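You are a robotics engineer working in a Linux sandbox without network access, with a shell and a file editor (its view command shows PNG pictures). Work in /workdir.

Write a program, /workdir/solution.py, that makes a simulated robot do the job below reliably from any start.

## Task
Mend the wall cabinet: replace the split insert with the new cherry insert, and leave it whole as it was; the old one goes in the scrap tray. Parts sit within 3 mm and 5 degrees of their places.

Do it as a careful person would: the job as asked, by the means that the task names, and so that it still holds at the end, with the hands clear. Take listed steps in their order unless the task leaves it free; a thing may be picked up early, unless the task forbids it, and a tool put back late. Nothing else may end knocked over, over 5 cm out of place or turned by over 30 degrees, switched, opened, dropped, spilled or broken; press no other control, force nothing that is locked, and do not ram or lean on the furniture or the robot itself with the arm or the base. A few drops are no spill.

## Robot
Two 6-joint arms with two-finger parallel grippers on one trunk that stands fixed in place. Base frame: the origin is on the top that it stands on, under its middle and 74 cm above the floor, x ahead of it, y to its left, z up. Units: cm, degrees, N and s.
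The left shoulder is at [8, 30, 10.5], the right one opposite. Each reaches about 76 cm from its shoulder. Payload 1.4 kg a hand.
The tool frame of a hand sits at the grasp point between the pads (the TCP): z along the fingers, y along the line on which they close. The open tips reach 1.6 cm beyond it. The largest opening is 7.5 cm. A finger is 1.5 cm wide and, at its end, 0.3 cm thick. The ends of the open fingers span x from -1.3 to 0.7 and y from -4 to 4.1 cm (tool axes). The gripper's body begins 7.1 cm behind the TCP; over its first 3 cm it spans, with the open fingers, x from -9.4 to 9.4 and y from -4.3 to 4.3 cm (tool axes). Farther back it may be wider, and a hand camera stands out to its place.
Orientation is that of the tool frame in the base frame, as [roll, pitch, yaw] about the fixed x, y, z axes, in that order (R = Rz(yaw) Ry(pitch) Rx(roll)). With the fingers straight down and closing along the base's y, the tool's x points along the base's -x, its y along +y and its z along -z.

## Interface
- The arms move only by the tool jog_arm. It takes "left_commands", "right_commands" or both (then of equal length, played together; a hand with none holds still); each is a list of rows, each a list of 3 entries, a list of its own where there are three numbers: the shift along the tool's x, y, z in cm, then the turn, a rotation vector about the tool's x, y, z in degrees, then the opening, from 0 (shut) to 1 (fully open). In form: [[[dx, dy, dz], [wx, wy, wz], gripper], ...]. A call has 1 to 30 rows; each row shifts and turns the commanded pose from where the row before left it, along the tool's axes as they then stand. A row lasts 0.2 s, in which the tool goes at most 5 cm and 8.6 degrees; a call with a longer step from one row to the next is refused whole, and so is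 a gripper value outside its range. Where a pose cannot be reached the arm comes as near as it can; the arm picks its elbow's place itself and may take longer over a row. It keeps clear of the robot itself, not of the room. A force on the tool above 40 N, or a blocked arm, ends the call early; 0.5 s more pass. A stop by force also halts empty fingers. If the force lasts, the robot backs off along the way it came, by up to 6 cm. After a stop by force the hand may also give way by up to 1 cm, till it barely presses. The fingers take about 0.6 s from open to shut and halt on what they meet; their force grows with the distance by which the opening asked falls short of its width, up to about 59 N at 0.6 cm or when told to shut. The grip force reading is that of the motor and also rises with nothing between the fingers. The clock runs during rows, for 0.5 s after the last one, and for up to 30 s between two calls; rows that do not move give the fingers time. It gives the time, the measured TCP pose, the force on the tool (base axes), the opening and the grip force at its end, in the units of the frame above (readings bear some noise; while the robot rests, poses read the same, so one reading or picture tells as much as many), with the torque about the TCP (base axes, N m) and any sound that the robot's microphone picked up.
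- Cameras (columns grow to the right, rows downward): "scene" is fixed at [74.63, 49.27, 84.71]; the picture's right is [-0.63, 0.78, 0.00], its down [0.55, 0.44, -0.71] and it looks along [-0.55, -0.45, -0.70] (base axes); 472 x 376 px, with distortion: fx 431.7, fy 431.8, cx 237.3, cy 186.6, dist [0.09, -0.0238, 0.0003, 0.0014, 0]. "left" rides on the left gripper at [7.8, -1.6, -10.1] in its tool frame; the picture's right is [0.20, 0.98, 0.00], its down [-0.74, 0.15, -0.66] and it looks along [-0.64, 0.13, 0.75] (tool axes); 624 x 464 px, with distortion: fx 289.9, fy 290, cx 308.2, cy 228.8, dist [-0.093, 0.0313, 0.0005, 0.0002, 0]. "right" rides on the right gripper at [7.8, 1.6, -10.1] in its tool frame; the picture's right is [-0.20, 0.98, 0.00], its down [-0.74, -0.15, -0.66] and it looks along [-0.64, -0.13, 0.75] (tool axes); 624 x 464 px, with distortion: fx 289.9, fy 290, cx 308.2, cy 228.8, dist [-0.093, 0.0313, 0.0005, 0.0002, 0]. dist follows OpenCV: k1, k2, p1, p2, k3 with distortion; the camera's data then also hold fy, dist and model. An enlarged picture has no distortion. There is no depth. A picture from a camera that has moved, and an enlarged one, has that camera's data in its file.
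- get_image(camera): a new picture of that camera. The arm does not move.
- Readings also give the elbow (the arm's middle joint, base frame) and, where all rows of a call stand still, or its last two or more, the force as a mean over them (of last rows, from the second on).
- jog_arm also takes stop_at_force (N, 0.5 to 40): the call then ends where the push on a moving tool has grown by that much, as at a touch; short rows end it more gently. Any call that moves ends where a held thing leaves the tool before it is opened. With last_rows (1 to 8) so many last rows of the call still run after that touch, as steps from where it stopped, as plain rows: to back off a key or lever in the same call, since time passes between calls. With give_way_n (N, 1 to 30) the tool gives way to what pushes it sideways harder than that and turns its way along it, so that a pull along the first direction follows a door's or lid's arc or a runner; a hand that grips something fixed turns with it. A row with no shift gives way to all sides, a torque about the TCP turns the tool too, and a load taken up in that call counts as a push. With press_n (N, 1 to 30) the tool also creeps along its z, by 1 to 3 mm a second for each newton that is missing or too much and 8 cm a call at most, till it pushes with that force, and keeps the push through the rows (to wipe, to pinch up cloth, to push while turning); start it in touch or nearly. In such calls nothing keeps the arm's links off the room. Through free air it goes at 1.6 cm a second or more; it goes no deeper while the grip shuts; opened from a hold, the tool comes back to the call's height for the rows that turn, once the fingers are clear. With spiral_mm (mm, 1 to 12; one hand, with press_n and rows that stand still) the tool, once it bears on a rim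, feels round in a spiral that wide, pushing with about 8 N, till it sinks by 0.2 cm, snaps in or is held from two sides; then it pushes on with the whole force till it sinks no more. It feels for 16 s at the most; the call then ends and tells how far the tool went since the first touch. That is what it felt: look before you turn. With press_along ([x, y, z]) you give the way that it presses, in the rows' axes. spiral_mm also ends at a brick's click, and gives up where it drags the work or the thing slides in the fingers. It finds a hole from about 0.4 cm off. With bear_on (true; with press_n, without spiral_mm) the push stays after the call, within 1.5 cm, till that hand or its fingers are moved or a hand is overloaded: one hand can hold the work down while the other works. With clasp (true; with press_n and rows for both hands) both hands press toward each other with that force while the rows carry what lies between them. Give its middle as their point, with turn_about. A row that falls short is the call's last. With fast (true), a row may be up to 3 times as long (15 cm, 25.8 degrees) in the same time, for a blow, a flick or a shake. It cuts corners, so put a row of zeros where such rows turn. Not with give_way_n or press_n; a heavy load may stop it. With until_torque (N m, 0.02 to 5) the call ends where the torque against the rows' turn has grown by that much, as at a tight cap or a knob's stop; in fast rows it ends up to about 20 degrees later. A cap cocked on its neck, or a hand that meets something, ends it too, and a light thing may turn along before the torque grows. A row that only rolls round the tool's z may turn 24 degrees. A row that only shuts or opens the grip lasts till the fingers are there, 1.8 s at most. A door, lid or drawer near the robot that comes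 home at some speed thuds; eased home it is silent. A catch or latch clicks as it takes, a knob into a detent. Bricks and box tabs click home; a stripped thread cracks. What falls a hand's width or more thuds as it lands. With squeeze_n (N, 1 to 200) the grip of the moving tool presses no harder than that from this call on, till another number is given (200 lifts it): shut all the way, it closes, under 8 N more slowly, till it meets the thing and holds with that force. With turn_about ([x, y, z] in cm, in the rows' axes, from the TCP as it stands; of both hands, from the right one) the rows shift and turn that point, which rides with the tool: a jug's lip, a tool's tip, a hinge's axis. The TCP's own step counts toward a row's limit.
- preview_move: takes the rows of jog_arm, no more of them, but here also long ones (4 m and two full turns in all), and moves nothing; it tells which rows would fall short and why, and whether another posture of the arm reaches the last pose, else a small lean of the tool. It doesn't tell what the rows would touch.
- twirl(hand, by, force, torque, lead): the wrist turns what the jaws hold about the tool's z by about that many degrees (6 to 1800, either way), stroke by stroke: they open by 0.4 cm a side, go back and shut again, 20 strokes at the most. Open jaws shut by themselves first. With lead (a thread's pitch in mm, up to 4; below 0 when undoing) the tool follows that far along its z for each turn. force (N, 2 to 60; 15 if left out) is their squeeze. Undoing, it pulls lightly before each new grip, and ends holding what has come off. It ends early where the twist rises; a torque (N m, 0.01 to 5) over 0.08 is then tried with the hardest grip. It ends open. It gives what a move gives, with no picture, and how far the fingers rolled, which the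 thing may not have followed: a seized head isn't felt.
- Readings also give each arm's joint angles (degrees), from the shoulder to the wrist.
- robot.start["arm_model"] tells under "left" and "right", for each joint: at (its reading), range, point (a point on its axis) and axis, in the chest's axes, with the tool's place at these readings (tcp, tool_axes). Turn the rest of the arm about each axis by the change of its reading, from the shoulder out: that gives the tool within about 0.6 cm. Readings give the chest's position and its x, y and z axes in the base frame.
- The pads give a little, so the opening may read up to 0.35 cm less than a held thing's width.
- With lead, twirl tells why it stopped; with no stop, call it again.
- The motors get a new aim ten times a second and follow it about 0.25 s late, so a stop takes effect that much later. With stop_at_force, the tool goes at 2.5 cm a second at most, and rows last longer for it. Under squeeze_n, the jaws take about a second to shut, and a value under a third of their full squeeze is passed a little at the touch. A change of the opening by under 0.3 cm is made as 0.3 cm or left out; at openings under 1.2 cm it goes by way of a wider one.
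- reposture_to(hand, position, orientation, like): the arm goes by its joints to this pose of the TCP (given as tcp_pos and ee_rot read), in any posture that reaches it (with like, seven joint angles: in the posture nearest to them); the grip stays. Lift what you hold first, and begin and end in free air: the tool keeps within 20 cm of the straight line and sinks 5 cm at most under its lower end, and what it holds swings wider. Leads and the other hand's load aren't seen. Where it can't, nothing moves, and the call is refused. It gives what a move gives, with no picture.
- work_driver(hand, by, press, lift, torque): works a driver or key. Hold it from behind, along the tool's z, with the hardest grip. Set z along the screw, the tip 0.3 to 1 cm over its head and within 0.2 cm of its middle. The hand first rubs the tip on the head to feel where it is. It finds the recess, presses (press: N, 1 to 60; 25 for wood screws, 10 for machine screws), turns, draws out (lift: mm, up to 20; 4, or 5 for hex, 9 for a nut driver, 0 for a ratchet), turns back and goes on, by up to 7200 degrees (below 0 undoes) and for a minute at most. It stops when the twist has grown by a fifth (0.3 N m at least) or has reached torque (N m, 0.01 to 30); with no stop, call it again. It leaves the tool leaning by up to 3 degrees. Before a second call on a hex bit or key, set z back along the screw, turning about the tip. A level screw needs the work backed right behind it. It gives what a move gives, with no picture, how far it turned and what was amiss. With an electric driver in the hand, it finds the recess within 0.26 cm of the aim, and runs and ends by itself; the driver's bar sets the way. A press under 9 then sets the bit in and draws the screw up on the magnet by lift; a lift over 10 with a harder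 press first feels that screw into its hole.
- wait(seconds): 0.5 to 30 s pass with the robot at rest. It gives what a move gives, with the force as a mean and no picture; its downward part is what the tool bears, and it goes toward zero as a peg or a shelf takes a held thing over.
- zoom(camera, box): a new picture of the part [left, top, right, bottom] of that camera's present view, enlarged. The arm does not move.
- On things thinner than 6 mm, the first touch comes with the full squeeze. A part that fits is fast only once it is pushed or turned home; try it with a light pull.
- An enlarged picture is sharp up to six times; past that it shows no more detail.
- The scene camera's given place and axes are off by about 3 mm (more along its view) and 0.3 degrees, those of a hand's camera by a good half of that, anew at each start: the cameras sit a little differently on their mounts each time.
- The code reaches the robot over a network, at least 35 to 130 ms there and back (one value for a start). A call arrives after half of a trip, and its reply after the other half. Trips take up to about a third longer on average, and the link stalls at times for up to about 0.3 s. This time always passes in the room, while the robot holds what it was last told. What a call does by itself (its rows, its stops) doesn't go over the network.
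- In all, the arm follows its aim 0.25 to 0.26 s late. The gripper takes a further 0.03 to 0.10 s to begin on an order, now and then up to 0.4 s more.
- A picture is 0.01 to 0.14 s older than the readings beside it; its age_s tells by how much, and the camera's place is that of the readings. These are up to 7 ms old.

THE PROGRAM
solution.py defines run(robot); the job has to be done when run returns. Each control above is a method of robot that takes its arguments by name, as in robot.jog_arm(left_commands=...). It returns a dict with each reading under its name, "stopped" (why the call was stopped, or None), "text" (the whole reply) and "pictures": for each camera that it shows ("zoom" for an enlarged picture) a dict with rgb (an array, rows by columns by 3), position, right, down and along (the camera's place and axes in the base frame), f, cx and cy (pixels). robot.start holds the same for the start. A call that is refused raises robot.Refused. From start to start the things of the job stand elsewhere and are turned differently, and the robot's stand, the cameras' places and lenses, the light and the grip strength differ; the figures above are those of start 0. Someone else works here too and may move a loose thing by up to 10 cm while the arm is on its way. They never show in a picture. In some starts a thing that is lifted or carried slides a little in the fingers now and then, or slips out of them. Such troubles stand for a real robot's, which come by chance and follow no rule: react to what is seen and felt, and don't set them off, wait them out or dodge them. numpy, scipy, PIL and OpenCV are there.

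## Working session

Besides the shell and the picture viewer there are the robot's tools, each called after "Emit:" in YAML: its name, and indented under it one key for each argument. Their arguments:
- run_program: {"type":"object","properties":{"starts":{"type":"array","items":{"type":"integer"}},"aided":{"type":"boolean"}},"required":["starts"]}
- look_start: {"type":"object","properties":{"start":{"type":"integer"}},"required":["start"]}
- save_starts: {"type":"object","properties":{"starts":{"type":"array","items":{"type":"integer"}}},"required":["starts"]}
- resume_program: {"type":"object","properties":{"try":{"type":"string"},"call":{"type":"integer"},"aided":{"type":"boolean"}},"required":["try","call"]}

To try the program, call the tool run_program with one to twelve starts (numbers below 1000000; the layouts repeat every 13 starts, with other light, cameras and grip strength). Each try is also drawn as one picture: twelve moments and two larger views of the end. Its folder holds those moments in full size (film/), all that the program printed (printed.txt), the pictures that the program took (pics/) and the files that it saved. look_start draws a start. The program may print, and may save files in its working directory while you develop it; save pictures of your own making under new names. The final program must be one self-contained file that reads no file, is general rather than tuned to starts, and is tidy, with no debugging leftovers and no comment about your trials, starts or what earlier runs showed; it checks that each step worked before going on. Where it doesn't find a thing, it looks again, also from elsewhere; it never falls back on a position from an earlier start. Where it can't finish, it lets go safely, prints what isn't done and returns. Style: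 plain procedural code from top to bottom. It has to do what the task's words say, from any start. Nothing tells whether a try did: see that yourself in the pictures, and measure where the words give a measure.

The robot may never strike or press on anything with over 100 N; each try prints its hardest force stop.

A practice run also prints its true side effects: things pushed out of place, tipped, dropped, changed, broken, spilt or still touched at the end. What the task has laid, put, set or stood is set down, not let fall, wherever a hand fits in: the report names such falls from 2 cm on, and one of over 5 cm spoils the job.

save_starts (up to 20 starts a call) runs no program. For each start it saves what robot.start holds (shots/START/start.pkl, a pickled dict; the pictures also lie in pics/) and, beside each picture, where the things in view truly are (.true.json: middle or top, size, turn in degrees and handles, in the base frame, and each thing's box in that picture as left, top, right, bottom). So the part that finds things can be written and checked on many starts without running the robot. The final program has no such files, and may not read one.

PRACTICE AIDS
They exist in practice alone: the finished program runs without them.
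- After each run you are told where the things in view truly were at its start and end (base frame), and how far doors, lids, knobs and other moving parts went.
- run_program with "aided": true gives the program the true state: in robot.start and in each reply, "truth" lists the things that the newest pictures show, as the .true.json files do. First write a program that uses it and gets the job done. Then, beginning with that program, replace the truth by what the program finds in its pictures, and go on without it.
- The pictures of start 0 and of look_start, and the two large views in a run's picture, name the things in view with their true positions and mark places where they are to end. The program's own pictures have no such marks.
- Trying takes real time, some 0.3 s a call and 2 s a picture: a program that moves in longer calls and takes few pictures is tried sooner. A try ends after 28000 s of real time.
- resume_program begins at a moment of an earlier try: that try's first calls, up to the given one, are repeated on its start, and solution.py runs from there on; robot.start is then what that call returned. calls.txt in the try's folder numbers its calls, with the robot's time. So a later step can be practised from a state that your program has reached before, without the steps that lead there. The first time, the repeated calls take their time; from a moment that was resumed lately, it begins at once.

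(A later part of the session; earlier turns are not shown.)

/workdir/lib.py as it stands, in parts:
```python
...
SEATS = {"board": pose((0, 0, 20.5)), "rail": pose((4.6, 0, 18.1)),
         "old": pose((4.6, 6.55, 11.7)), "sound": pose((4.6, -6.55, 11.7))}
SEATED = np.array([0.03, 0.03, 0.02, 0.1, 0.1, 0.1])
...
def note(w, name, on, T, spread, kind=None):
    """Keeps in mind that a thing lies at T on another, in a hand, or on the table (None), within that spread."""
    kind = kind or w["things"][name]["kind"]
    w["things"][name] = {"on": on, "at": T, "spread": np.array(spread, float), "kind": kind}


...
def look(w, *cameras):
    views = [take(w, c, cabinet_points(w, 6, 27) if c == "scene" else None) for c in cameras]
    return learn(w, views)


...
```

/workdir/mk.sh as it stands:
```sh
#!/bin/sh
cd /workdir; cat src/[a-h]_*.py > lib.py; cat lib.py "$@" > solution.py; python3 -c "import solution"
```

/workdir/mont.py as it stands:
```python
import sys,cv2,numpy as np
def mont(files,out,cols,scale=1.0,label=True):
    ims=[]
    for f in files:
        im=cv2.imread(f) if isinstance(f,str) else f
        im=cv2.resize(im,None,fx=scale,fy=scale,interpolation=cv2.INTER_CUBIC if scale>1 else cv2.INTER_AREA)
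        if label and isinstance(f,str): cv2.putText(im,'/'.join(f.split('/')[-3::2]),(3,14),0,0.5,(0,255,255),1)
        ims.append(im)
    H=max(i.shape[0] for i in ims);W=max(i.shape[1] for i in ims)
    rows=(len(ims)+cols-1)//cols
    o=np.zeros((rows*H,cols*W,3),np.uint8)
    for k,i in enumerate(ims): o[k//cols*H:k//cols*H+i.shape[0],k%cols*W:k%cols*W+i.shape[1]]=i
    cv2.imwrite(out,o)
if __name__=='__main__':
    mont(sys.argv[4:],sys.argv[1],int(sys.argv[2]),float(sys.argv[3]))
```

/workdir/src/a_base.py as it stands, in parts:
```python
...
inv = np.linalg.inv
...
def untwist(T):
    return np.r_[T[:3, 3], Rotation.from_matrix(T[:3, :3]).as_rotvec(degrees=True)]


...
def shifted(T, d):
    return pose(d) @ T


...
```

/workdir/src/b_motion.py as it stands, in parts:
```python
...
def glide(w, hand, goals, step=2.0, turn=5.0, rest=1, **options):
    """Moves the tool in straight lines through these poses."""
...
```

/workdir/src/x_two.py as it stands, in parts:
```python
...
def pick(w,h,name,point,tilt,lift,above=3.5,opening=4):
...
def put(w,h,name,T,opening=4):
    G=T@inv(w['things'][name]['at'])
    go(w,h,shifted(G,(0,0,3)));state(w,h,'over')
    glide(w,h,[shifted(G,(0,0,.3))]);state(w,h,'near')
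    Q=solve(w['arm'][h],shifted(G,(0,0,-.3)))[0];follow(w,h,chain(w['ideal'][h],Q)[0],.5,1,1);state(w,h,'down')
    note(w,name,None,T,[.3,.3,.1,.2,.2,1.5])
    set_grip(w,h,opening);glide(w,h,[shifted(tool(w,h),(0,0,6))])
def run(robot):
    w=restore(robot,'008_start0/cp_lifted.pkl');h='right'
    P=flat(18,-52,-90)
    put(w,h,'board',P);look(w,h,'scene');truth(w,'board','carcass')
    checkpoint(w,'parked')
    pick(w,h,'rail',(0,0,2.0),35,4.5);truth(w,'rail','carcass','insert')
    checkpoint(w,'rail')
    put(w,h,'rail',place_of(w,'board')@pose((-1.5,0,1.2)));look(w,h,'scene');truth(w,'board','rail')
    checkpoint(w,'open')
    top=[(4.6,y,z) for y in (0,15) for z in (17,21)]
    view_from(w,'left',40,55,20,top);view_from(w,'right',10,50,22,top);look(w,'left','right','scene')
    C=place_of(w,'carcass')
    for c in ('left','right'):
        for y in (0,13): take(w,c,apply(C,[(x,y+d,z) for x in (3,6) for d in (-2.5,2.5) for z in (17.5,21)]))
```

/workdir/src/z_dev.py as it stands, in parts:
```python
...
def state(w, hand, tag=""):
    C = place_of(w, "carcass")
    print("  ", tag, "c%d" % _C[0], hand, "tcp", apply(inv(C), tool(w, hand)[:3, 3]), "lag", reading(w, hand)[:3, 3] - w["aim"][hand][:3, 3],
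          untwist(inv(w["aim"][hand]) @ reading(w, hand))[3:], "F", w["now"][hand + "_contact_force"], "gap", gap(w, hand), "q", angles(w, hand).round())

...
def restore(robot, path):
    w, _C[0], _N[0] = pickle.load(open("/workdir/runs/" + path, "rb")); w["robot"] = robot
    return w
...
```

Emit:
resume_program:
  try: "008_start0"
  call: 49
  aided: true

```text
start 0: the program ran to its end; ended at 212 s after 57 calls; force stops 1, the hardest at 40 N; side effects: none; picture: runs/009_start0/film.png
truly, at the start (base frame, cm): wall cabinet carcass middle [18.6, -2.9, 10.7], turned 97.0 degrees; long rail middle [23.2, -2.4, 2.2], turned 97.0 degrees; long rail middle [23.2, -2.4, 19.6], turned 97.0 degrees; tenoned rail middle [23.2, -2.4, 10.9], turned 97.0 degrees; long stile middle [24.8, -15.5, 10.9], turned -83.0 degrees; short muntin middle [23.2, -2.4, 6.6], turned 97.0 degrees; long stile middle [21.6, 10.7, 10.9], turned 97.0 degrees; short muntin middle [23.2, -2.4, 15.2], turned 97.0 degrees; cherry insert middle [24.0, -8.9, 6.5], turned 97.0 degrees; cherry insert middle [22.4, 4.1, 6.5], turned 97.0 degrees; cherry insert middle [24.0, -8.9, 15.1], turned 97.0 degrees; cherry insert middle [29.0, 22.2, 3.7], turned 90.0 degrees; cabinet top board middle [18.6, -2.9, 22.4], turned 97.0 degrees; split insert middle [22.4, 4.1, 15.1], turned 97.0 degrees; scrap tray top [21.7, 36.5, 0.4], turned 90.0 degrees; scrap tray middle [21.7, 36.5, 1.1], turned 90.0 degrees
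truly, at the end (base frame, cm): wall cabinet carcass middle [18.6, -3.0, 10.7], turned 97.0 degrees; long rail middle [23.2, -2.4, 2.2], turned 97.0 degrees; long rail middle [23.2, -2.4, 19.6], turned 97.0 degrees; tenoned rail middle [23.2, -2.4, 10.9], turned 97.0 degrees; long stile middle [24.8, -15.5, 10.9], turned -83.0 degrees; short muntin middle [23.2, -2.4, 6.6], turned 97.0 degrees; long stile middle [21.6, 10.7, 10.9], turned 96.0 degrees; short muntin middle [23.2, -2.4, 15.2], turned 97.0 degrees; cherry insert middle [24.0, -8.9, 6.5], turned 97.0 degrees; cherry insert middle [22.4, 4.1, 6.5], turned 97.0 degrees; cherry insert middle [24.0, -8.9, 15.1], turned 97.0 degrees; cherry insert middle [29.0, 22.2, 3.7], turned 90.0 degrees; shelf unit middle [17.2, 3.6, 5.8], turned 97.0 degrees; cabinet top board middle [18.5, -52.2, 1.9], turned 1.0 degrees; split insert middle [22.4, 4.1, 15.1], turned 97.0 degrees; scrap tray top [21.7, 36.5, 0.4], turned 90.0 degrees
0.21  0.02 -0.32] [ 0.32  0.27 -0.14] F [0.8, 0.4, -1.8] gap 1.18 q [ 50.  -2.  89.  68.  64. -43.]
   lift c80 right tcp [ 4.81  0.   22.52] lag [ 0.13 -0.12 -0.27] [-0.04  0.46  0.07] F [0.1, -1.2, -1.7] gap 1.18 q [ 50.  -1.  86.  71.  64. -43.]
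   lift c82 right tcp [ 4.79  0.09 23.65] lag [ 0.01 -0.11 -0.29] [-0.08  0.43  0.06] F [-0.5, -0.5, -2.3] gap 1.18 q [ 50.  -1.  82.  73.  64. -43.]
   STOP c83 stopped in row 2 (right hand): the held thing left the tool; the commanded pose is now the measured one
   lift c83 right tcp [ 4.8   0.05 24.48] lag [0. 0. 0.] [0. 0. 0.] F [-0.9, -1.1, -0.9] gap 0.0 q [ 50.  -0.  80.  74.  64. -43.]
look011 t=165 c86 3.3s | r car:284/0.68 rai:73/0.15 old:24/0.47 sou:16/0.56 d[-0.  -0.   0.1 -0.  -0.   0.2] | l car:634/0.68 boa:72/0.74 rai:186/0.17 old:52/0.03 sou:33/0.04 d[ 0.  -0.   0.   0.  -0.   0.1] | s car:694/0.59 boa:59/0.64 rai:213/0.44 old:63/0.03 sou:57/0.02
    truth [('wall cabinet c', [18.6, -3.0, 10.7], 97.0, 0), ('long rail', [23.2, -2.4, 2.2], 97.0, 0), ('long rail', [23.2, -2.4, 19.6], 97.0, 180), ('tenoned rail', [23.2, -2.4, 10.9], 97.0, 0), ('cherry insert', [24.0, -8.9, 6.5], 97.0, 0), ('cherry insert', [22.4, 4.1, 6.5], 97.0, 0), ('cherry insert', [24.0, -8.9, 15.1], 97.0, 0), ('cherry insert', [29.0, 22.2, 3.7], 90.0, 0), ('split insert', [22.4, 4.1, 15.1], 97.0, 0)]
== checkpoint rail call 86 t 164.6
margin [36.51] [[-73. -11. 130.  51.  56. -76.]]
   over c89 right tcp [ -6.07 -48.11   6.17] lag [-0.01 -0.03  0.13] [ 0.08  0.19 -0.15] F [0.8, 0.6, 0.7] gap 0.0 q [-73. -11. 130.  51.  57. -75.]
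   near c90 right tcp [ -5.99 -48.18   3.61] lag [ 0.07 -0.1   0.23] [ 0.13  0.07 -0.03] F [-0.3, 0.2, 0.0] gap 0.0 q [-73.  -9. 135.  45.  56. -76.]
   down c91 right tcp [ -5.99 -48.21   3.09] lag [ 0.08 -0.07  0.19] [ 0.2  -0.13  0.04] F [-0.4, 0.0, 1.1] gap 0.0 q [-73.  -8. 136.  43.  56. -76.]
look012 t=185 c95 1.9s | r boa:171/0.88 rai:97/0.25 d[-0.1  0.   0.1 -0.2 -0.1 -0. ] | s car:760/0.55 boa:58/0.58 rai:24/0.17 old:63/0.03 sou:57/0.03
    truth [('long rail', [23.2, -2.4, 2.2], 97.0, 0), ('long rail', [23.2, -2.4, 19.6], 97.0, 180), ('tenoned rail', [23.2, -2.4, 10.9], 97.0, 0), ('cabinet top bo', [18.5, -52.2, 1.9], 1.0, 0)]
== checkpoint open call 95 t 185.4
look013 t=209 c102 2.8s | l car:590/0.69 old:81/0.02 sou:37/0.03 d[-0.1 -0.1 -0.1  0.2 -0.1 -0.4] | r car:456/0.70 old:82/0.03 sou:44/0.04 d[-0.1 -0.1 -0.1  0.6 -0.3  0.2] | s car:339/0.52 boa:47/0.62 rai:23/0.16 old:50/0.03 sou:57/0.04
```

```bash
cd /workdir; cut -c1-250 runs/009_start0/printed.txt | head -40; cat runs/009_start0/calls.txt | sed -n 48,90p | tr '\n' ';'
```

```text
margin [29.72] [[-81.   0. 123.  48.  48. -79.]]
   over c54 right tcp [ -7.02 -53.46   5.8 ] lag [-0.21 -0.04 -0.75] [-0.25  1.89 -0.36] F [-0.4, -1.7, -3.7] gap 1.15 q [-81.   0. 123.  48.  48. -80.]
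   STOP c55 stopped in row 3 (right hand): the force on the tool passed its limit at 40 N (the readings are from after the stop); the commanded pose is now the measured one
   near c55 right tcp [ -6.97 -53.48   4.4 ] lag [0. 0. 0.] [-0.  0. -0.] F [-0.7, -0.9, 0.1] gap 1.15 q [-81.   1. 126.  44.  48. -79.]
   down c56 right tcp [ -6.99 -53.49   4.31] lag [ 0.05 -0.04  1.65] [ 0.3  -0.46 -0.26] F [-3.2, 1.9, 13.6] gap 1.15 q [-81.   2. 126.  44.  47. -79.]
look008 t=129 c60 1.6s | r boa:168/0.84 d[-0.3 -0.1  0.3 -0.4 -0.7  0.4] | s car:727/0.57 boa:63/0.57 rai:209/0.93
    truth [('wall cabinet c', [18.6, -3.0, 10.7], 97.0, 0), ('cabinet top bo', [18.5, -52.2, 1.9], 1.0, 0)]
== checkpoint parked call 60 t 128.7
margin [15.] [[ 50.  -1.  82.  73.  64. -42.]]
look009 t=145 c67 3.0s | r car:261/0.61 rai:137/0.71 d[-0.  -0.1  0.   0.2 -0.   0.2] | l car:575/0.73 boa:73/0.77 rai:146/0.94 d[ 0.  -0.  -0.1 -0.1 -0.   0.1] | s car:687/0.59 boa:59/0.61 rai:183/0.91
   at c70 right tcp [ 4.5  -0.03 20.12] lag [-0.   -0.04 -0.04] [ 0.16 -0.03 -0.03] F [0.5, 1.6, -0.4] gap 4.03 q [ 50.  -3.  93.  65.  64. -42.]
   shut c71 right tcp [ 4.79  0.   20.15] lag [ 0.28  0.03 -0.02] [ 0.93  0.07 -0.36] F [0.5, -0.1, -0.3] gap 1.18 q [ 50.  -3.  93.  64.  64. -43.]
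look010 t=153 c74 2.8s | r car:292/0.67 rai:69/0.60 d[-0.  -0.   0.1 -0.1 -0.1  0.3] | l car:570/0.72 boa:72/0.75 rai:130/0.92 d[ 0.  -0.  -0.  -0.  -0.   0.1] | s car:673/0.58 boa:59/0.67 rai:173/0.90
   lift c76 right tcp [ 4.8   0.06 20.57] lag [ 0.21  0.02 -0.19] [ 0.64  0.1  -0.34] F [-0.5, -0.7, -2.0] gap 1.18 q [ 50.  -3.  92.  66.  64. -43.]
   lift c78 right tcp [ 4.8   0.07 21.47] lag [ 0.21  0.02 -0.32] [ 0.32  0.27 -0.14] F [0.8, 0.4, -1.8] gap 1.18 q [ 50.  -2.  89.  68.  64. -43.]
   lift c80 right tcp [ 4.81  0.   22.52] lag [ 0.13 -0.12 -0.27] [-0.04  0.46  0.07] F [0.1, -1.2, -1.7] gap 1.18 q [ 50.  -1.  86.  71.  64. -43.]
   lift c82 right tcp [ 4.79  0.09 23.65] lag [ 0.01 -0.11 -0.29] [-0.08  0.43  0.06] F [-0.5, -0.5, -2.3] gap 1.18 q [ 50.  -1.  82.  73.  64. -43.]
   STOP c83 stopped in row 2 (right hand): the held thing left the tool; the commanded pose is now the measured one
   lift c83 right tcp [ 4.8   0.05 24.48] lag [0. 0. 0.] [0. 0. 0.] F [-0.9, -1.1, -0.9] gap 0.0 q [ 50.  -0.  80.  74.  64. -43.]
look011 t=165 c86 3.3s | r car:284/0.68 rai:73/0.15 old:24/0.47 sou:16/0.56 d[-0.  -0.   0.1 -0.  -0.   0.2] | l car:634/0.68 boa:72/0.74 rai:186/0.17 old:52/0.03 sou:33/0.04 d[ 0.  -0.   0.   0.  -0.   0.1] | s car:694/0.59 boa:59/0.64 rai:213/0.44 
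    truth [('wall cabinet c', [18.6, -3.0, 10.7], 97.0, 0), ('long rail', [23.2, -2.4, 2.2], 97.0, 0), ('long rail', [23.2, -2.4, 19.6], 97.0, 180), ('tenoned rail', [23.2, -2.4, 10.9], 97.0, 0), ('cherry insert', [24.0, -8.9, 6.5], 97.0, 0), ('cherr
== checkpoint rail call 86 t 164.6
margin [36.51] [[-73. -11. 130.  51.  56. -76.]]
   over c89 right tcp [ -6.07 -48.11   6.17] lag [-0.01 -0.03  0.13] [ 0.08  0.19 -0.15] F [0.8, 0.6, 0.7] gap 0.0 q [-73. -11. 130.  51.  57. -75.]
   near c90 right tcp [ -5.99 -48.18   3.61] lag [ 0.07 -0.1   0.23] [ 0.13  0.07 -0.03] F [-0.3, 0.2, 0.0] gap 0.0 q [-73.  -9. 135.  45.  56. -76.]
   down c91 right tcp [ -5.99 -48.21   3.09] lag [ 0.08 -0.07  0.19] [ 0.2  -0.13  0.04] F [-0.4, 0.0, 1.1] gap 0.0 q [-73.  -8. 136.  43.  56. -76.]
look012 t=185 c95 1.9s | r boa:171/0.88 rai:97/0.25 d[-0.1  0.   0.1 -0.2 -0.1 -0. ] | s car:760/0.55 boa:58/0.58 rai:24/0.17 old:63/0.03 sou:57/0.03
    truth [('long rail', [23.2, -2.4, 2.2], 97.0, 0), ('long rail', [23.2, -2.4, 19.6], 97.0, 180), ('tenoned rail', [23.2, -2.4, 10.9], 97.0, 0), ('cabinet top bo', [18.5, -52.2, 1.9], 1.0, 0)]
== checkpoint open call 95 t 185.4
look013 t=209 c102 2.8s | l car:590/0.69 old:81/0.02 sou:37/0.03 d[-0.1 -0.1 -0.1  0.2 -0.1 -0.4] | r car:456/0.70 old:82/0.03 sou:44/0.04 d[-0.1 -0.1 -0.1  0.6 -0.3  0.2] | s car:339/0.52 boa:47/0.62 rai:23/0.16 old:50/0.03 sou:57/0.04
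48 101.0 s get_image;49 101.1 s zoom;50 108.5 s jog_arm;51 115.1 s jog_arm;52 119.9 s jog_arm;53 120.8 s jog_arm;54 121.8 s jog_arm;55 123.0 s jog_arm;56 124.6 s jog_arm;57 127.1 s jog_arm;58 128.7 s jog_arm;59 128.7 s get_image;60 128.8 s zoom;61 131.4 s jog_arm;62 138.2 s jog_arm;63 144.0 s jog_arm;64 144.9 s jog_arm;65 145.0 s get_image;66 145.1 s get_image;67 145.2 s zoom;68 149.5 s jog_arm;69 150.4 s jog_arm;70 151.4 s jog_arm;71 152.6 s jog_arm;72 152.7 s get_image;73 152.8 s get_image;74 152.8 s zoom;75 156.7 s jog_arm;76 157.6 s jog_arm;77 158.6 s jog_arm;78 159.6 s jog_arm;79 160.6 s jog_arm;80 161.5 s jog_arm;81 162.5 s jog_arm;82 163.5 s jog_arm;83 164.6 s jog_arm;84 164.6 s get_image;85 164.7 s get_image;86 164.8 s zoom;87 174.9 s jog_arm;88 179.7 s jog_arm;89 180.7 s jog_arm;90 181.8 s jog_arm;
```

View /workdir/runs/009_start0/film.png

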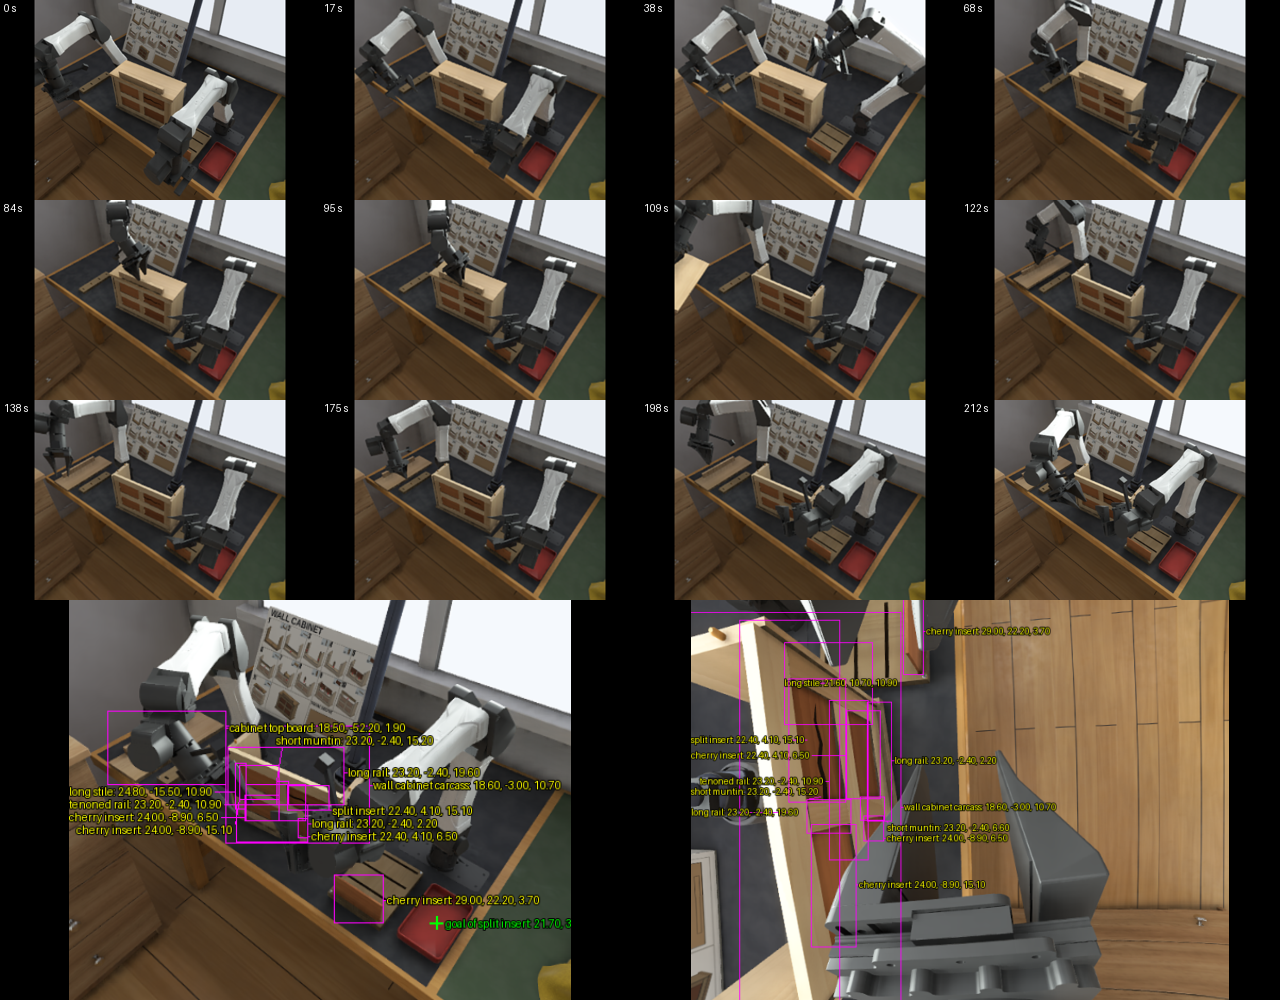

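```bash
cd /workdir; ls runs/009_start0/film runs/009_start0/pics | tr '\n' ' '; python3 - <<'E'
import cv2,glob,numpy as np
f=sorted(glob.glob('runs/009_start0/film/*'));a=[cv2.imread(f[i]) for i in (6,7,8)];print(a[0].shape)
cv2.imwrite('v/m.png',np.hstack([cv2.resize(x[:250,:220],None,fx=2.6,fy=2.6,interpolation=cv2.INTER_CUBIC) for x in a]))
E
```

```text
runs/009_start0/film: 00_0s.png 01_17s.png 02_38s.png 03_68s.png 04_84s.png 05_95s.png 06_109s.png 07_122s.png 08_138s.png 09_175s.png 10_198s.png 11_212s.png  runs/009_start0/pics: 062_zoom.json 062_zoom.png 076_right.json 076_right.png 077_zoom.json 077_zoom.png 083_right.json 083_right.png 084_left.json 084_left.png 085_zoom.json 085_zoom.png 091_right.json 091_right.png 092_left.json 092_left.png 093_zoom.json 093_zoom.png 104_right.json 104_right.png 105_left.json 105_left.png 106_zoom.json 106_zoom.png 116_right.json 116_right.png 117_zoom.json 117_zoom.png 124_left.json 124_left.png 125_right.json 125_right.png 126_zoom.json 126_zoom.png 127_zoom.json 127_zoom.png 128_zoom.json 128_zoom.png 129_zoom.json 129_zoom.png 130_zoom.json 130_zoom.png (400, 640, 3)
```

View /workdir/v/m.png

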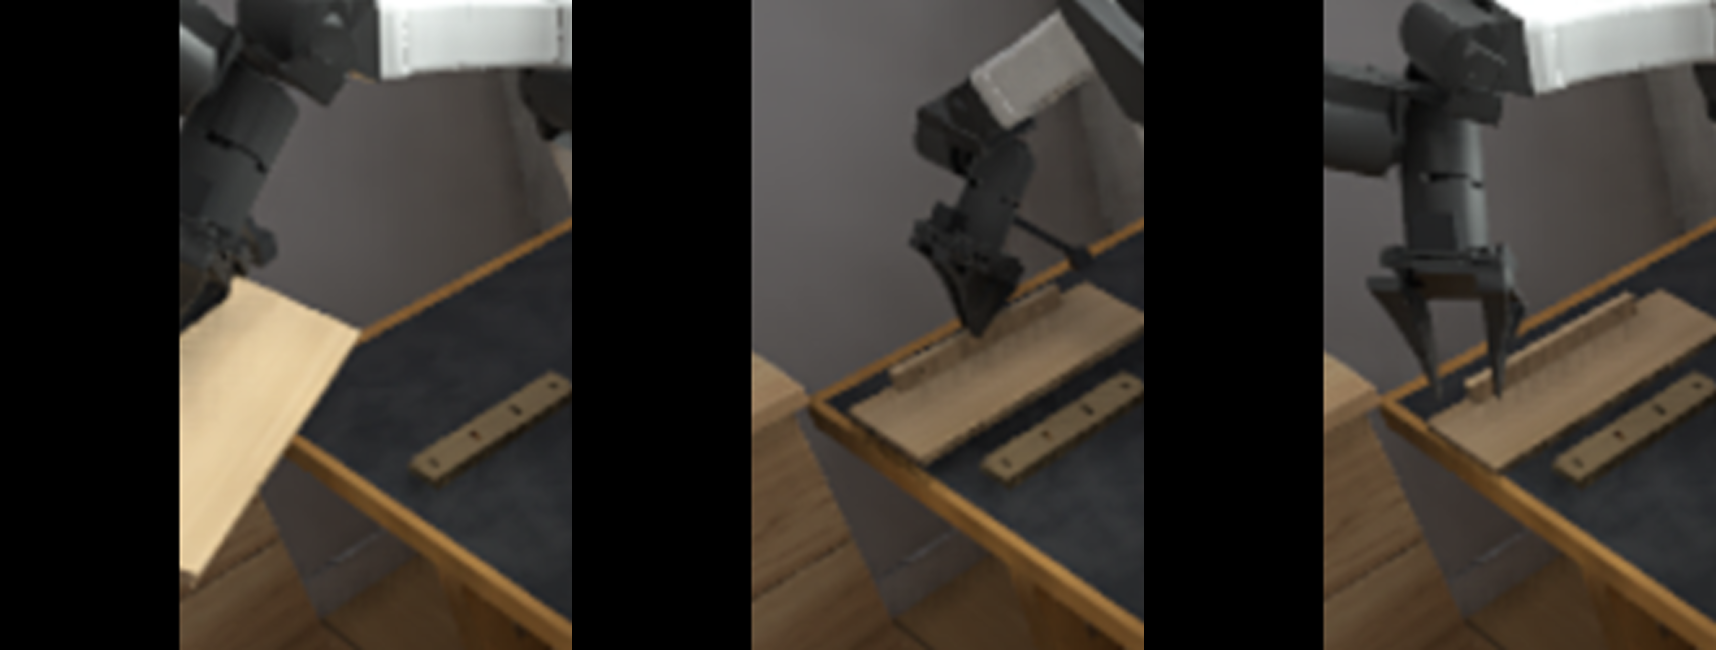

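```bash
cd /workdir; python3 - <<'E'
s=open('src/x_two.py').read()
a=s.index('    w=restore');b=s.index("    pick(w,h,'rail'")
s=s[:a]+"    w=restore(robot,'009_start0/cp_rail.pkl');h='right';note(w,'rail','carcass',SEATS['rail'],SEATED)\n"+s[b:]
s=s.replace("state(w,h,'over')\n    glide(w,h,[shifted(G,(0,0,.3))])","state(w,h,'over');print(untwist(w['things'][name]['at']));w['things'][name]['spread']=np.array([.2,.5,.7,4,1,1]);look(w,h,'scene');print(untwist(w['things'][name]['at']));G=T@inv(w['things'][name]['at'])\n    glide(w,h,[shifted(G,(0,0,.3))],.4)")
s=s.replace("(0,0,2.0),35,4.5","(0,0,1.6),35,4.5")
open('src/x_two.py','w').write(s)
E
./mk.sh src/z_dev.py src/x_two.py
```

```text
(no output)
```

Emit:
resume_program:
  try: "009_start0"
  call: 86
  aided: true

```text
start 0: the program ran to its end; ended at 243 s after 49 calls; force stops 0; side effects: none; picture: runs/010_start0/film.png
truly, at the start (base frame, cm): wall cabinet carcass middle [18.6, -2.9, 10.7], turned 97.0 degrees; long rail middle [23.2, -2.4, 2.2], turned 97.0 degrees; long rail middle [23.2, -2.4, 19.6], turned 97.0 degrees; tenoned rail middle [23.2, -2.4, 10.9], turned 97.0 degrees; long stile middle [24.8, -15.5, 10.9], turned -83.0 degrees; short muntin middle [23.2, -2.4, 6.6], turned 97.0 degrees; long stile middle [21.6, 10.7, 10.9], turned 97.0 degrees; short muntin middle [23.2, -2.4, 15.2], turned 97.0 degrees; cherry insert middle [24.0, -8.9, 6.5], turned 97.0 degrees; cherry insert middle [22.4, 4.1, 6.5], turned 97.0 degrees; cherry insert middle [24.0, -8.9, 15.1], turned 97.0 degrees; cherry insert middle [29.0, 22.2, 3.7], turned 90.0 degrees; cabinet top board middle [18.6, -2.9, 22.4], turned 97.0 degrees; split insert middle [22.4, 4.1, 15.1],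 turned 97.0 degrees; scrap tray top [21.7, 36.5, 0.4], turned 90.0 degrees; scrap tray middle [21.7, 36.5, 1.1], turned 90.0 degrees
truly, at the end (base frame, cm): wall cabinet carcass middle [22.6, -10.1, 10.7], turned 71.0 degrees; long rail middle [27.2, -11.7, 2.3], turned 71.0 degrees; long rail middle [33.4, -3.1, 0.6], turned 75.0 degrees; tenoned rail middle [30.0, -12.7, 10.5], turned 71.0 degrees; long stile middle [25.6, -25.5, 10.6], turned -110.0 degrees; short muntin middle [28.6, -12.2, 6.5], turned 71.0 degrees; long stile middle [34.3, -0.2, 10.6], turned 71.0 degrees; short muntin middle [23.3, -51.4, 2.5], turned 90.0 degrees; cherry insert middle [26.4, -18.3, 6.4], turned 71.0 degrees; cherry insert middle [30.7, -5.9, 6.4], turned 71.0 degrees; cherry insert middle [33.0, -28.7, 0.2], turned 55.0 degrees; cherry insert middle [29.0, 22.2, 3.7], turned 90.0 degrees; shelf unit middle [24.2, -3.6, 5.8], turned 71.0 degrees; cabinet top board middle [18.6, -52.2, 1.9], turned 0.0 degrees; split insert middle [34.0, -7.7, 14.3], turned 71.0 degrees; scrap tray top [21.7, 36.5, 0.4], turned 90.0 degrees
7] F [-0.5, -0.5, -0.9] gap 1.06 q [ 50.  -2.  87.  70.  64. -43.]
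   lift c107 right tcp [ 4.62 -0.04 23.27] lag [ 0.11 -0.21  0.36] [ 1.91 -0.57 -0.92] F [-0.1, -1.3, -1.3] gap 1.06 q [ 50.  -1.  84.  72.  64. -43.]
   lift c109 right tcp [ 4.67  0.02 24.28] lag [ 0.12 -0.14  0.39] [ 1.94 -0.49 -0.98] F [-0.1, -1.1, -1.2] gap 1.06 q [ 50.  -0.  80.  75.  64. -43.]
look014 t=189 c112 3.0s | r car:281/0.50 rai:66/0.32 old:36/0.26 sou:34/0.65 d[ 0.  -0.1  0.  -0.   0.1 -0. ] | l car:624/0.64 boa:74/0.78 rai:184/0.18 old:51/0.76 sou:33/0.80 d[ 0.1  0.  -0.1 -0.  -0.  -0.1] | s car:691/0.59 boa:58/0.69 rai:209/0.18 old:63/0.94 sou:57/0.75
    truth [('wall cabinet c', [18.6, -3.0, 10.7], 97.0, 0), ('long rail', [23.2, -2.4, 2.2], 97.0, 0), ('long rail', [27.9, -2.1, 0.6], 96.0, 90), ('tenoned rail', [23.1, -2.4, 10.9], 97.0, 0), ('cherry insert', [23.9, -8.9, 6.5], 97.0, 0), ('cherry insert', [22.3, 4.1, 6.5], 97.0, 0), ('cherry insert', [23.9, -8.9, 15.1], 97.0, 0), ('cherry insert', [29.0, 22.2, 3.7], 90.0, 0), ('split insert', [22.3, 4.1, 15.1], 97.0, 0)]
== checkpoint rail call 112 t 188.9
margin [37.68] [[-73. -11. 131.  50.  57. -75.]]
   over c116 right tcp [ -5.94 -48.15   5.84] lag [ 0.51  0.23 -0.34] [-0.95 -2.32  1.13] F [-1.4, 0.4, 0.6] gap 0.29 q [-73. -11. 131.  50.  57. -74.]
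[   0.98    0.06    1.4   107.23 -107.34  -33.43]
look015 t=206 c118 2.6s | r boa:100/0.94 rai:64/0.43 d[ 0.  -0.1  0.1 -0.1 -0.1  0. ] | s car:757/0.16 boa:57/0.41 rai:18/0.09 old:63/0.12 sou:57/0.22
[   0.55   -0.32    0.82  108.   -109.36  -30.28]
   near c119 right tcp [ -5.86 -48.19   3.85] lag [ 0.6  -0.25  1.03] [ 0.88 -2.87  0.53] F [-4.5, 0.8, 11.3] gap 0.29 q [-70. -12. 136.  42.  60. -71.]
   down c120 right tcp [ -5.51 -48.35   3.68] lag [ 0.5  -0.7   1.83] [ 1.95 -2.48  0.4 ] F [-7.1, 2.4, 18.9] gap 0.29 q [-71. -11. 137.  41.  58. -70.]
look016 t=216 c124 1.9s | r boa:161/0.91 rai:100/0.28 d[-0.  -0.   0.  -0.1 -0.   0. ] | s car:757/0.16 boa:58/0.38 rai:26/0.23 old:63/0.13 sou:57/0.22
    truth [('long rail', [27.2, -11.7, 2.3], 71.0, 15), ('long rail', [33.4, -3.1, 0.6], 75.0, 90), ('tenoned rail', [30.0, -12.7, 10.5], 71.0, 22), ('cabinet top bo', [18.6, -52.2, 1.9], 0.0, 0)]
== checkpoint open call 124 t 215.9
look017 t=239 c131 3.0s | l car:519/0.12 boa:39/0.26 old:79/0.14 sou:55/0.14 d[ 0.4  0.4  0.1 -0.9  0.8 -0.1] | r car:414/0.14 old:82/0.11 sou:28/0.11 d[ 0.4 -0.5  0.   0.5  0.6  0.4] | s car:259/0.24 boa:44/0.37 rai:14/0.09 old:47/0.14 sou:53/0.23
```

```bash
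cd /workdir; cut -c1-250 runs/010_start0/printed.txt | head -14; ls runs/010_start0/pics/*png | tr '\n' ' '; python3 mont.py v/m.png 3 1.0 $(ls runs/010_start0/pics/*png | sed -n 2,10p)
```

```text
   SOUND c87 heard thud
margin [15.73] [[ 50.  -1.  84.  72.  64. -43.]]
look012 t=168 c92 3.1s | r car:261/0.66 rai:135/0.50 d[-0.   0.   0.1 -0.2  0.1  0.2] | l car:575/0.75 boa:73/0.75 rai:146/0.13 d[ 0.  0.  0.  0. -0. -0.] | s car:689/0.60 boa:58/0.64 rai:182/0.11
   at c96 right tcp [ 4.52 -0.02 19.79] lag [ 0.18 -0.04  0.46] [ 1.63 -0.49 -0.67] F [1.1, 0.3, -0.2] gap 3.97 q [ 50.  -4.  94.  64.  64. -42.]
   shut c97 right tcp [ 4.52 -0.03 19.79] lag [ 0.19 -0.05  0.46] [ 1.63 -0.49 -0.67] F [0.2, 0.8, -0.2] gap 1.06 q [ 50.  -4.  94.  64.  64. -42.]
look013 t=177 c100 3.0s | r car:297/0.50 rai:70/0.35 d[-0.  -0.2 -0.  -0.1  0.2 -0.1] | l car:564/0.67 boa:74/0.77 rai:127/0.14 d[ 0.  -0.  -0.  -0.  -0.  -0.1] | s car:664/0.58 boa:58/0.67 rai:165/0.10
   lift c102 right tcp [ 4.65  0.01 20.21] lag [ 0.23 -0.05  0.28] [ 1.75 -0.67 -0.75] F [0.7, -1.0, -0.5] gap 1.06 q [ 50.  -4.  93.  65.  64. -42.]
   lift c103 right tcp [ 4.67 -0.08 21.19] lag [ 0.24 -0.14  0.38] [ 1.98 -0.86 -0.81] F [-0.6, -0.5, -1.4] gap 1.06 q [ 50.  -3.  91.  67.  64. -43.]
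   lift c105 right tcp [ 4.59 -0.   22.27] lag [ 0.14 -0.18  0.42] [ 1.97 -0.75 -0.87] F [-0.5, -0.5, -0.9] gap 1.06 q [ 50.  -2.  87.  70.  64. -43.]
   lift c107 right tcp [ 4.62 -0.04 23.27] lag [ 0.11 -0.21  0.36] [ 1.91 -0.57 -0.92] F [-0.1, -1.3, -1.3] gap 1.06 q [ 50.  -1.  84.  72.  64. -43.]
   lift c109 right tcp [ 4.67  0.02 24.28] lag [ 0.12 -0.14  0.39] [ 1.94 -0.49 -0.98] F [-0.1, -1.1, -1.2] gap 1.06 q [ 50.  -0.  80.  75.  64. -43.]
look014 t=189 c112 3.0s | r car:281/0.50 rai:66/0.32 old:36/0.26 sou:34/0.65 d[ 0.  -0.1  0.  -0.   0.1 -0. ] | l car:624/0.64 boa:74/0.78 rai:184/0.18 old:51/0.76 sou:33/0.80 d[ 0.1  0.  -0.1 -0.  -0.  -0.1] | s car:691/0.59 boa:58/0.69 rai:209/0.18
    truth [('wall cabinet c', [18.6, -3.0, 10.7], 97.0, 0), ('long rail', [23.2, -2.4, 2.2], 97.0, 0), ('long rail', [27.9, -2.1, 0.6], 96.0, 90), ('tenoned rail', [23.1, -2.4, 10.9], 97.0, 0), ('cherry insert', [23.9, -8.9, 6.5], 97.0, 0), ('cherry 
== checkpoint rail call 112 t 188.9
runs/010_start0/pics/108_zoom.png runs/010_start0/pics/113_right.png runs/010_start0/pics/114_left.png runs/010_start0/pics/115_zoom.png runs/010_start0/pics/122_right.png runs/010_start0/pics/123_left.png runs/010_start0/pics/124_zoom.png runs/010_start0/pics/135_right.png runs/010_start0/pics/136_left.png runs/010_start0/pics/137_zoom.png runs/010_start0/pics/143_right.png runs/010_start0/pics/144_zoom.png runs/010_start0/pics/150_right.png runs/010_start0/pics/151_zoom.png runs/010_start0/pics/157_left.png runs/010_start0/pics/158_right.png runs/010_start0/pics/159_zoom.png runs/010_start0/pics/160_zoom.png runs/010_start0/pics/162_zoom.png runs/010_start0/pics/163_zoom.png runs/010_start0/pics/164_zoom.png 
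```

View /workdir/v/m.png

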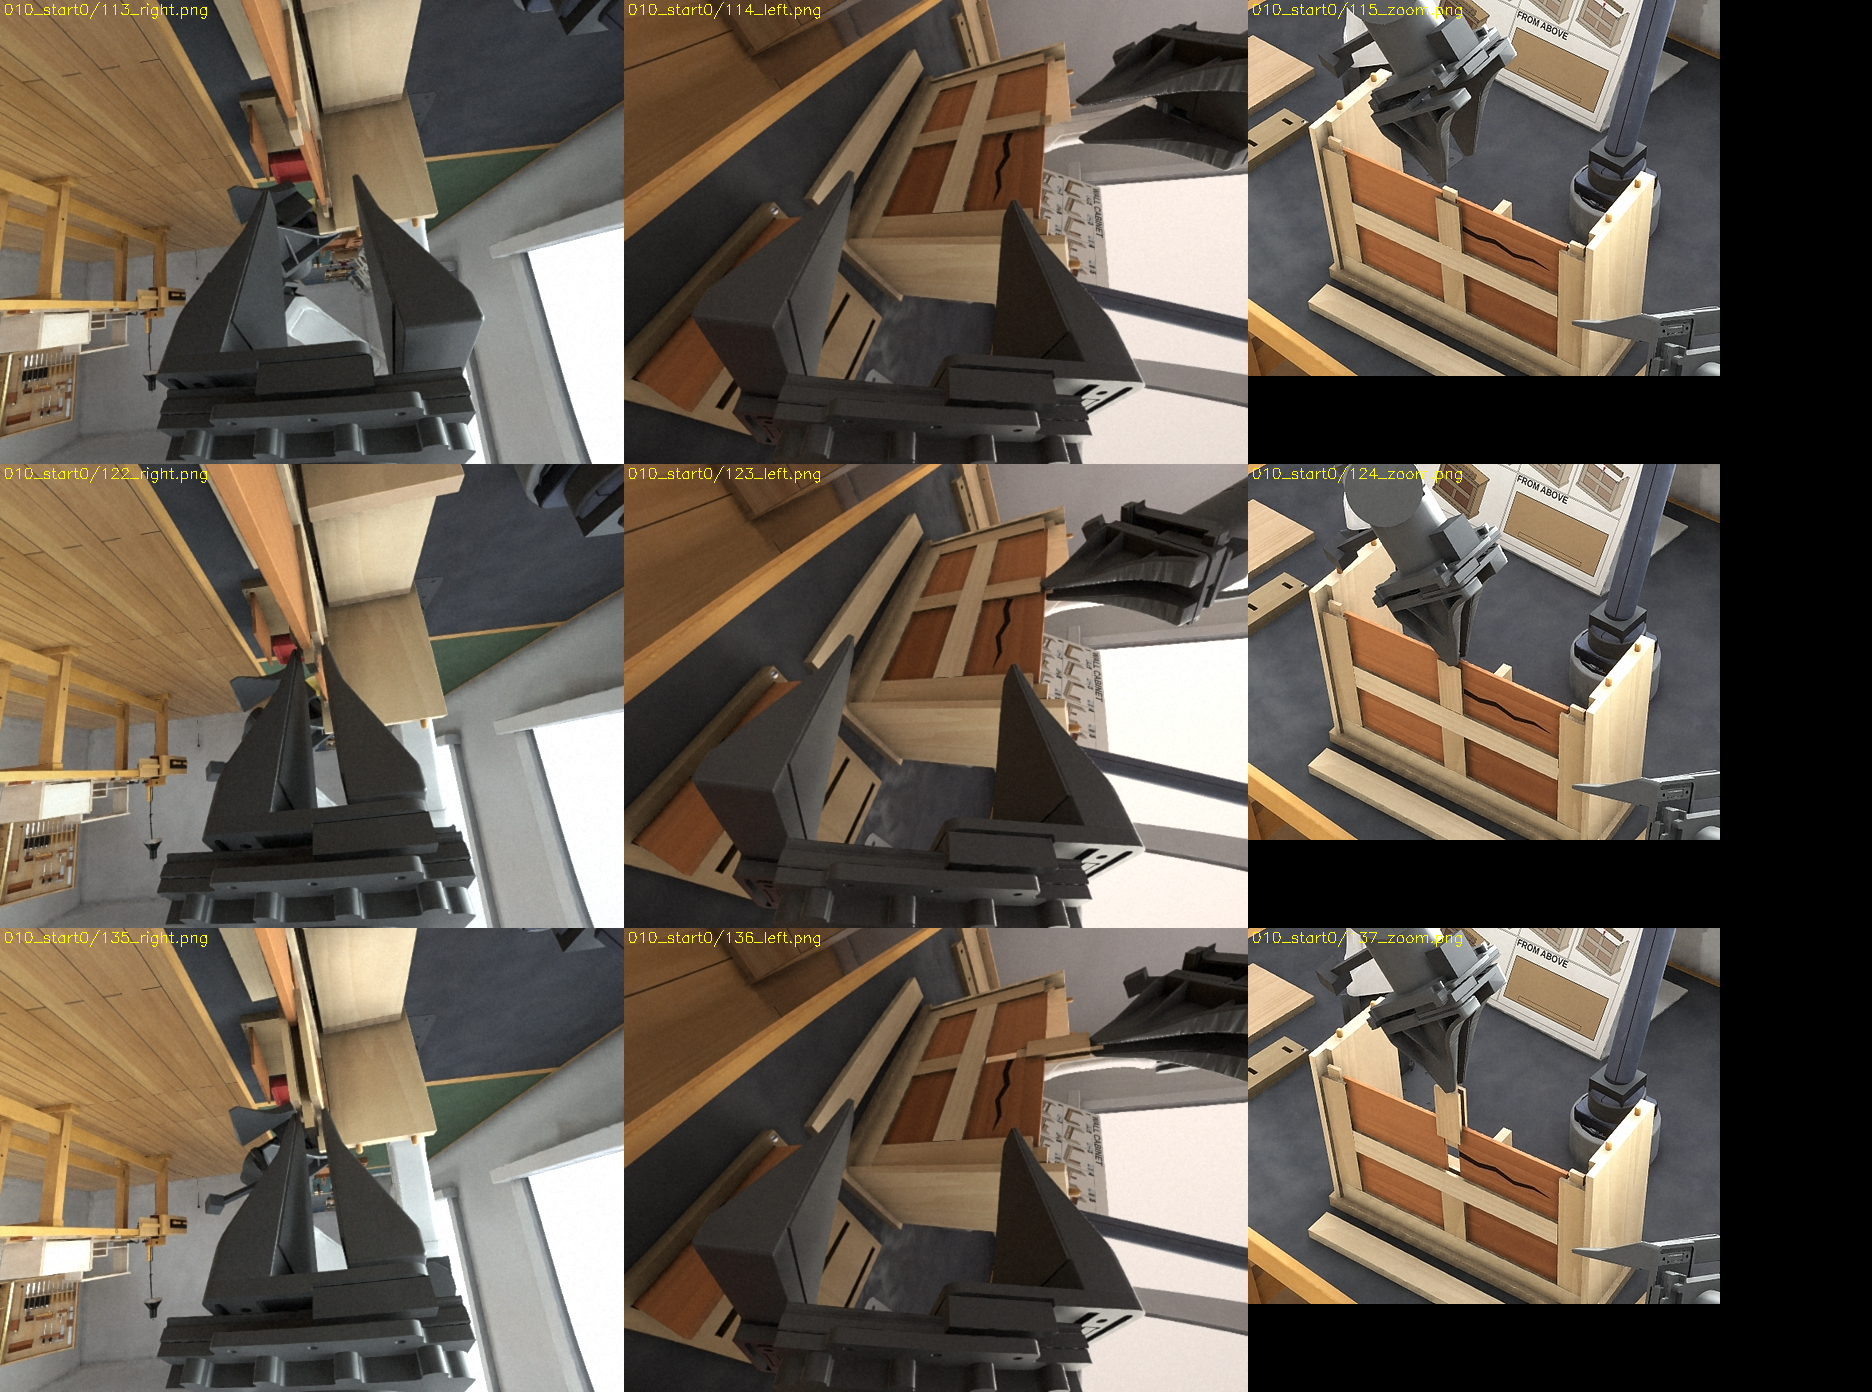

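```bash
cd /workdir; python3 mont.py v/m.png 3 1.0 runs/009_start0/pics/09[123]_*.png runs/009_start0/pics/10[456]_*png runs/010_start0/pics/108_zoom.png; head -3 runs/010_start0/calls.txt; sed -n 80,90p runs/010_start0/calls.txt
```

```text
1 7.5 s jog_arm
2 9.4 s jog_arm
3 16.9 s jog_arm
80 161.3 s jog_arm
81 162.3 s jog_arm
82 163.3 s jog_arm
83 164.3 s jog_arm
84 164.3 s get_image
85 164.4 s get_image
86 164.5 s zoom
87 165.7 s jog_arm
88 166.9 s jog_arm
89 167.9 s jog_arm
90 168.0 s get_image
```

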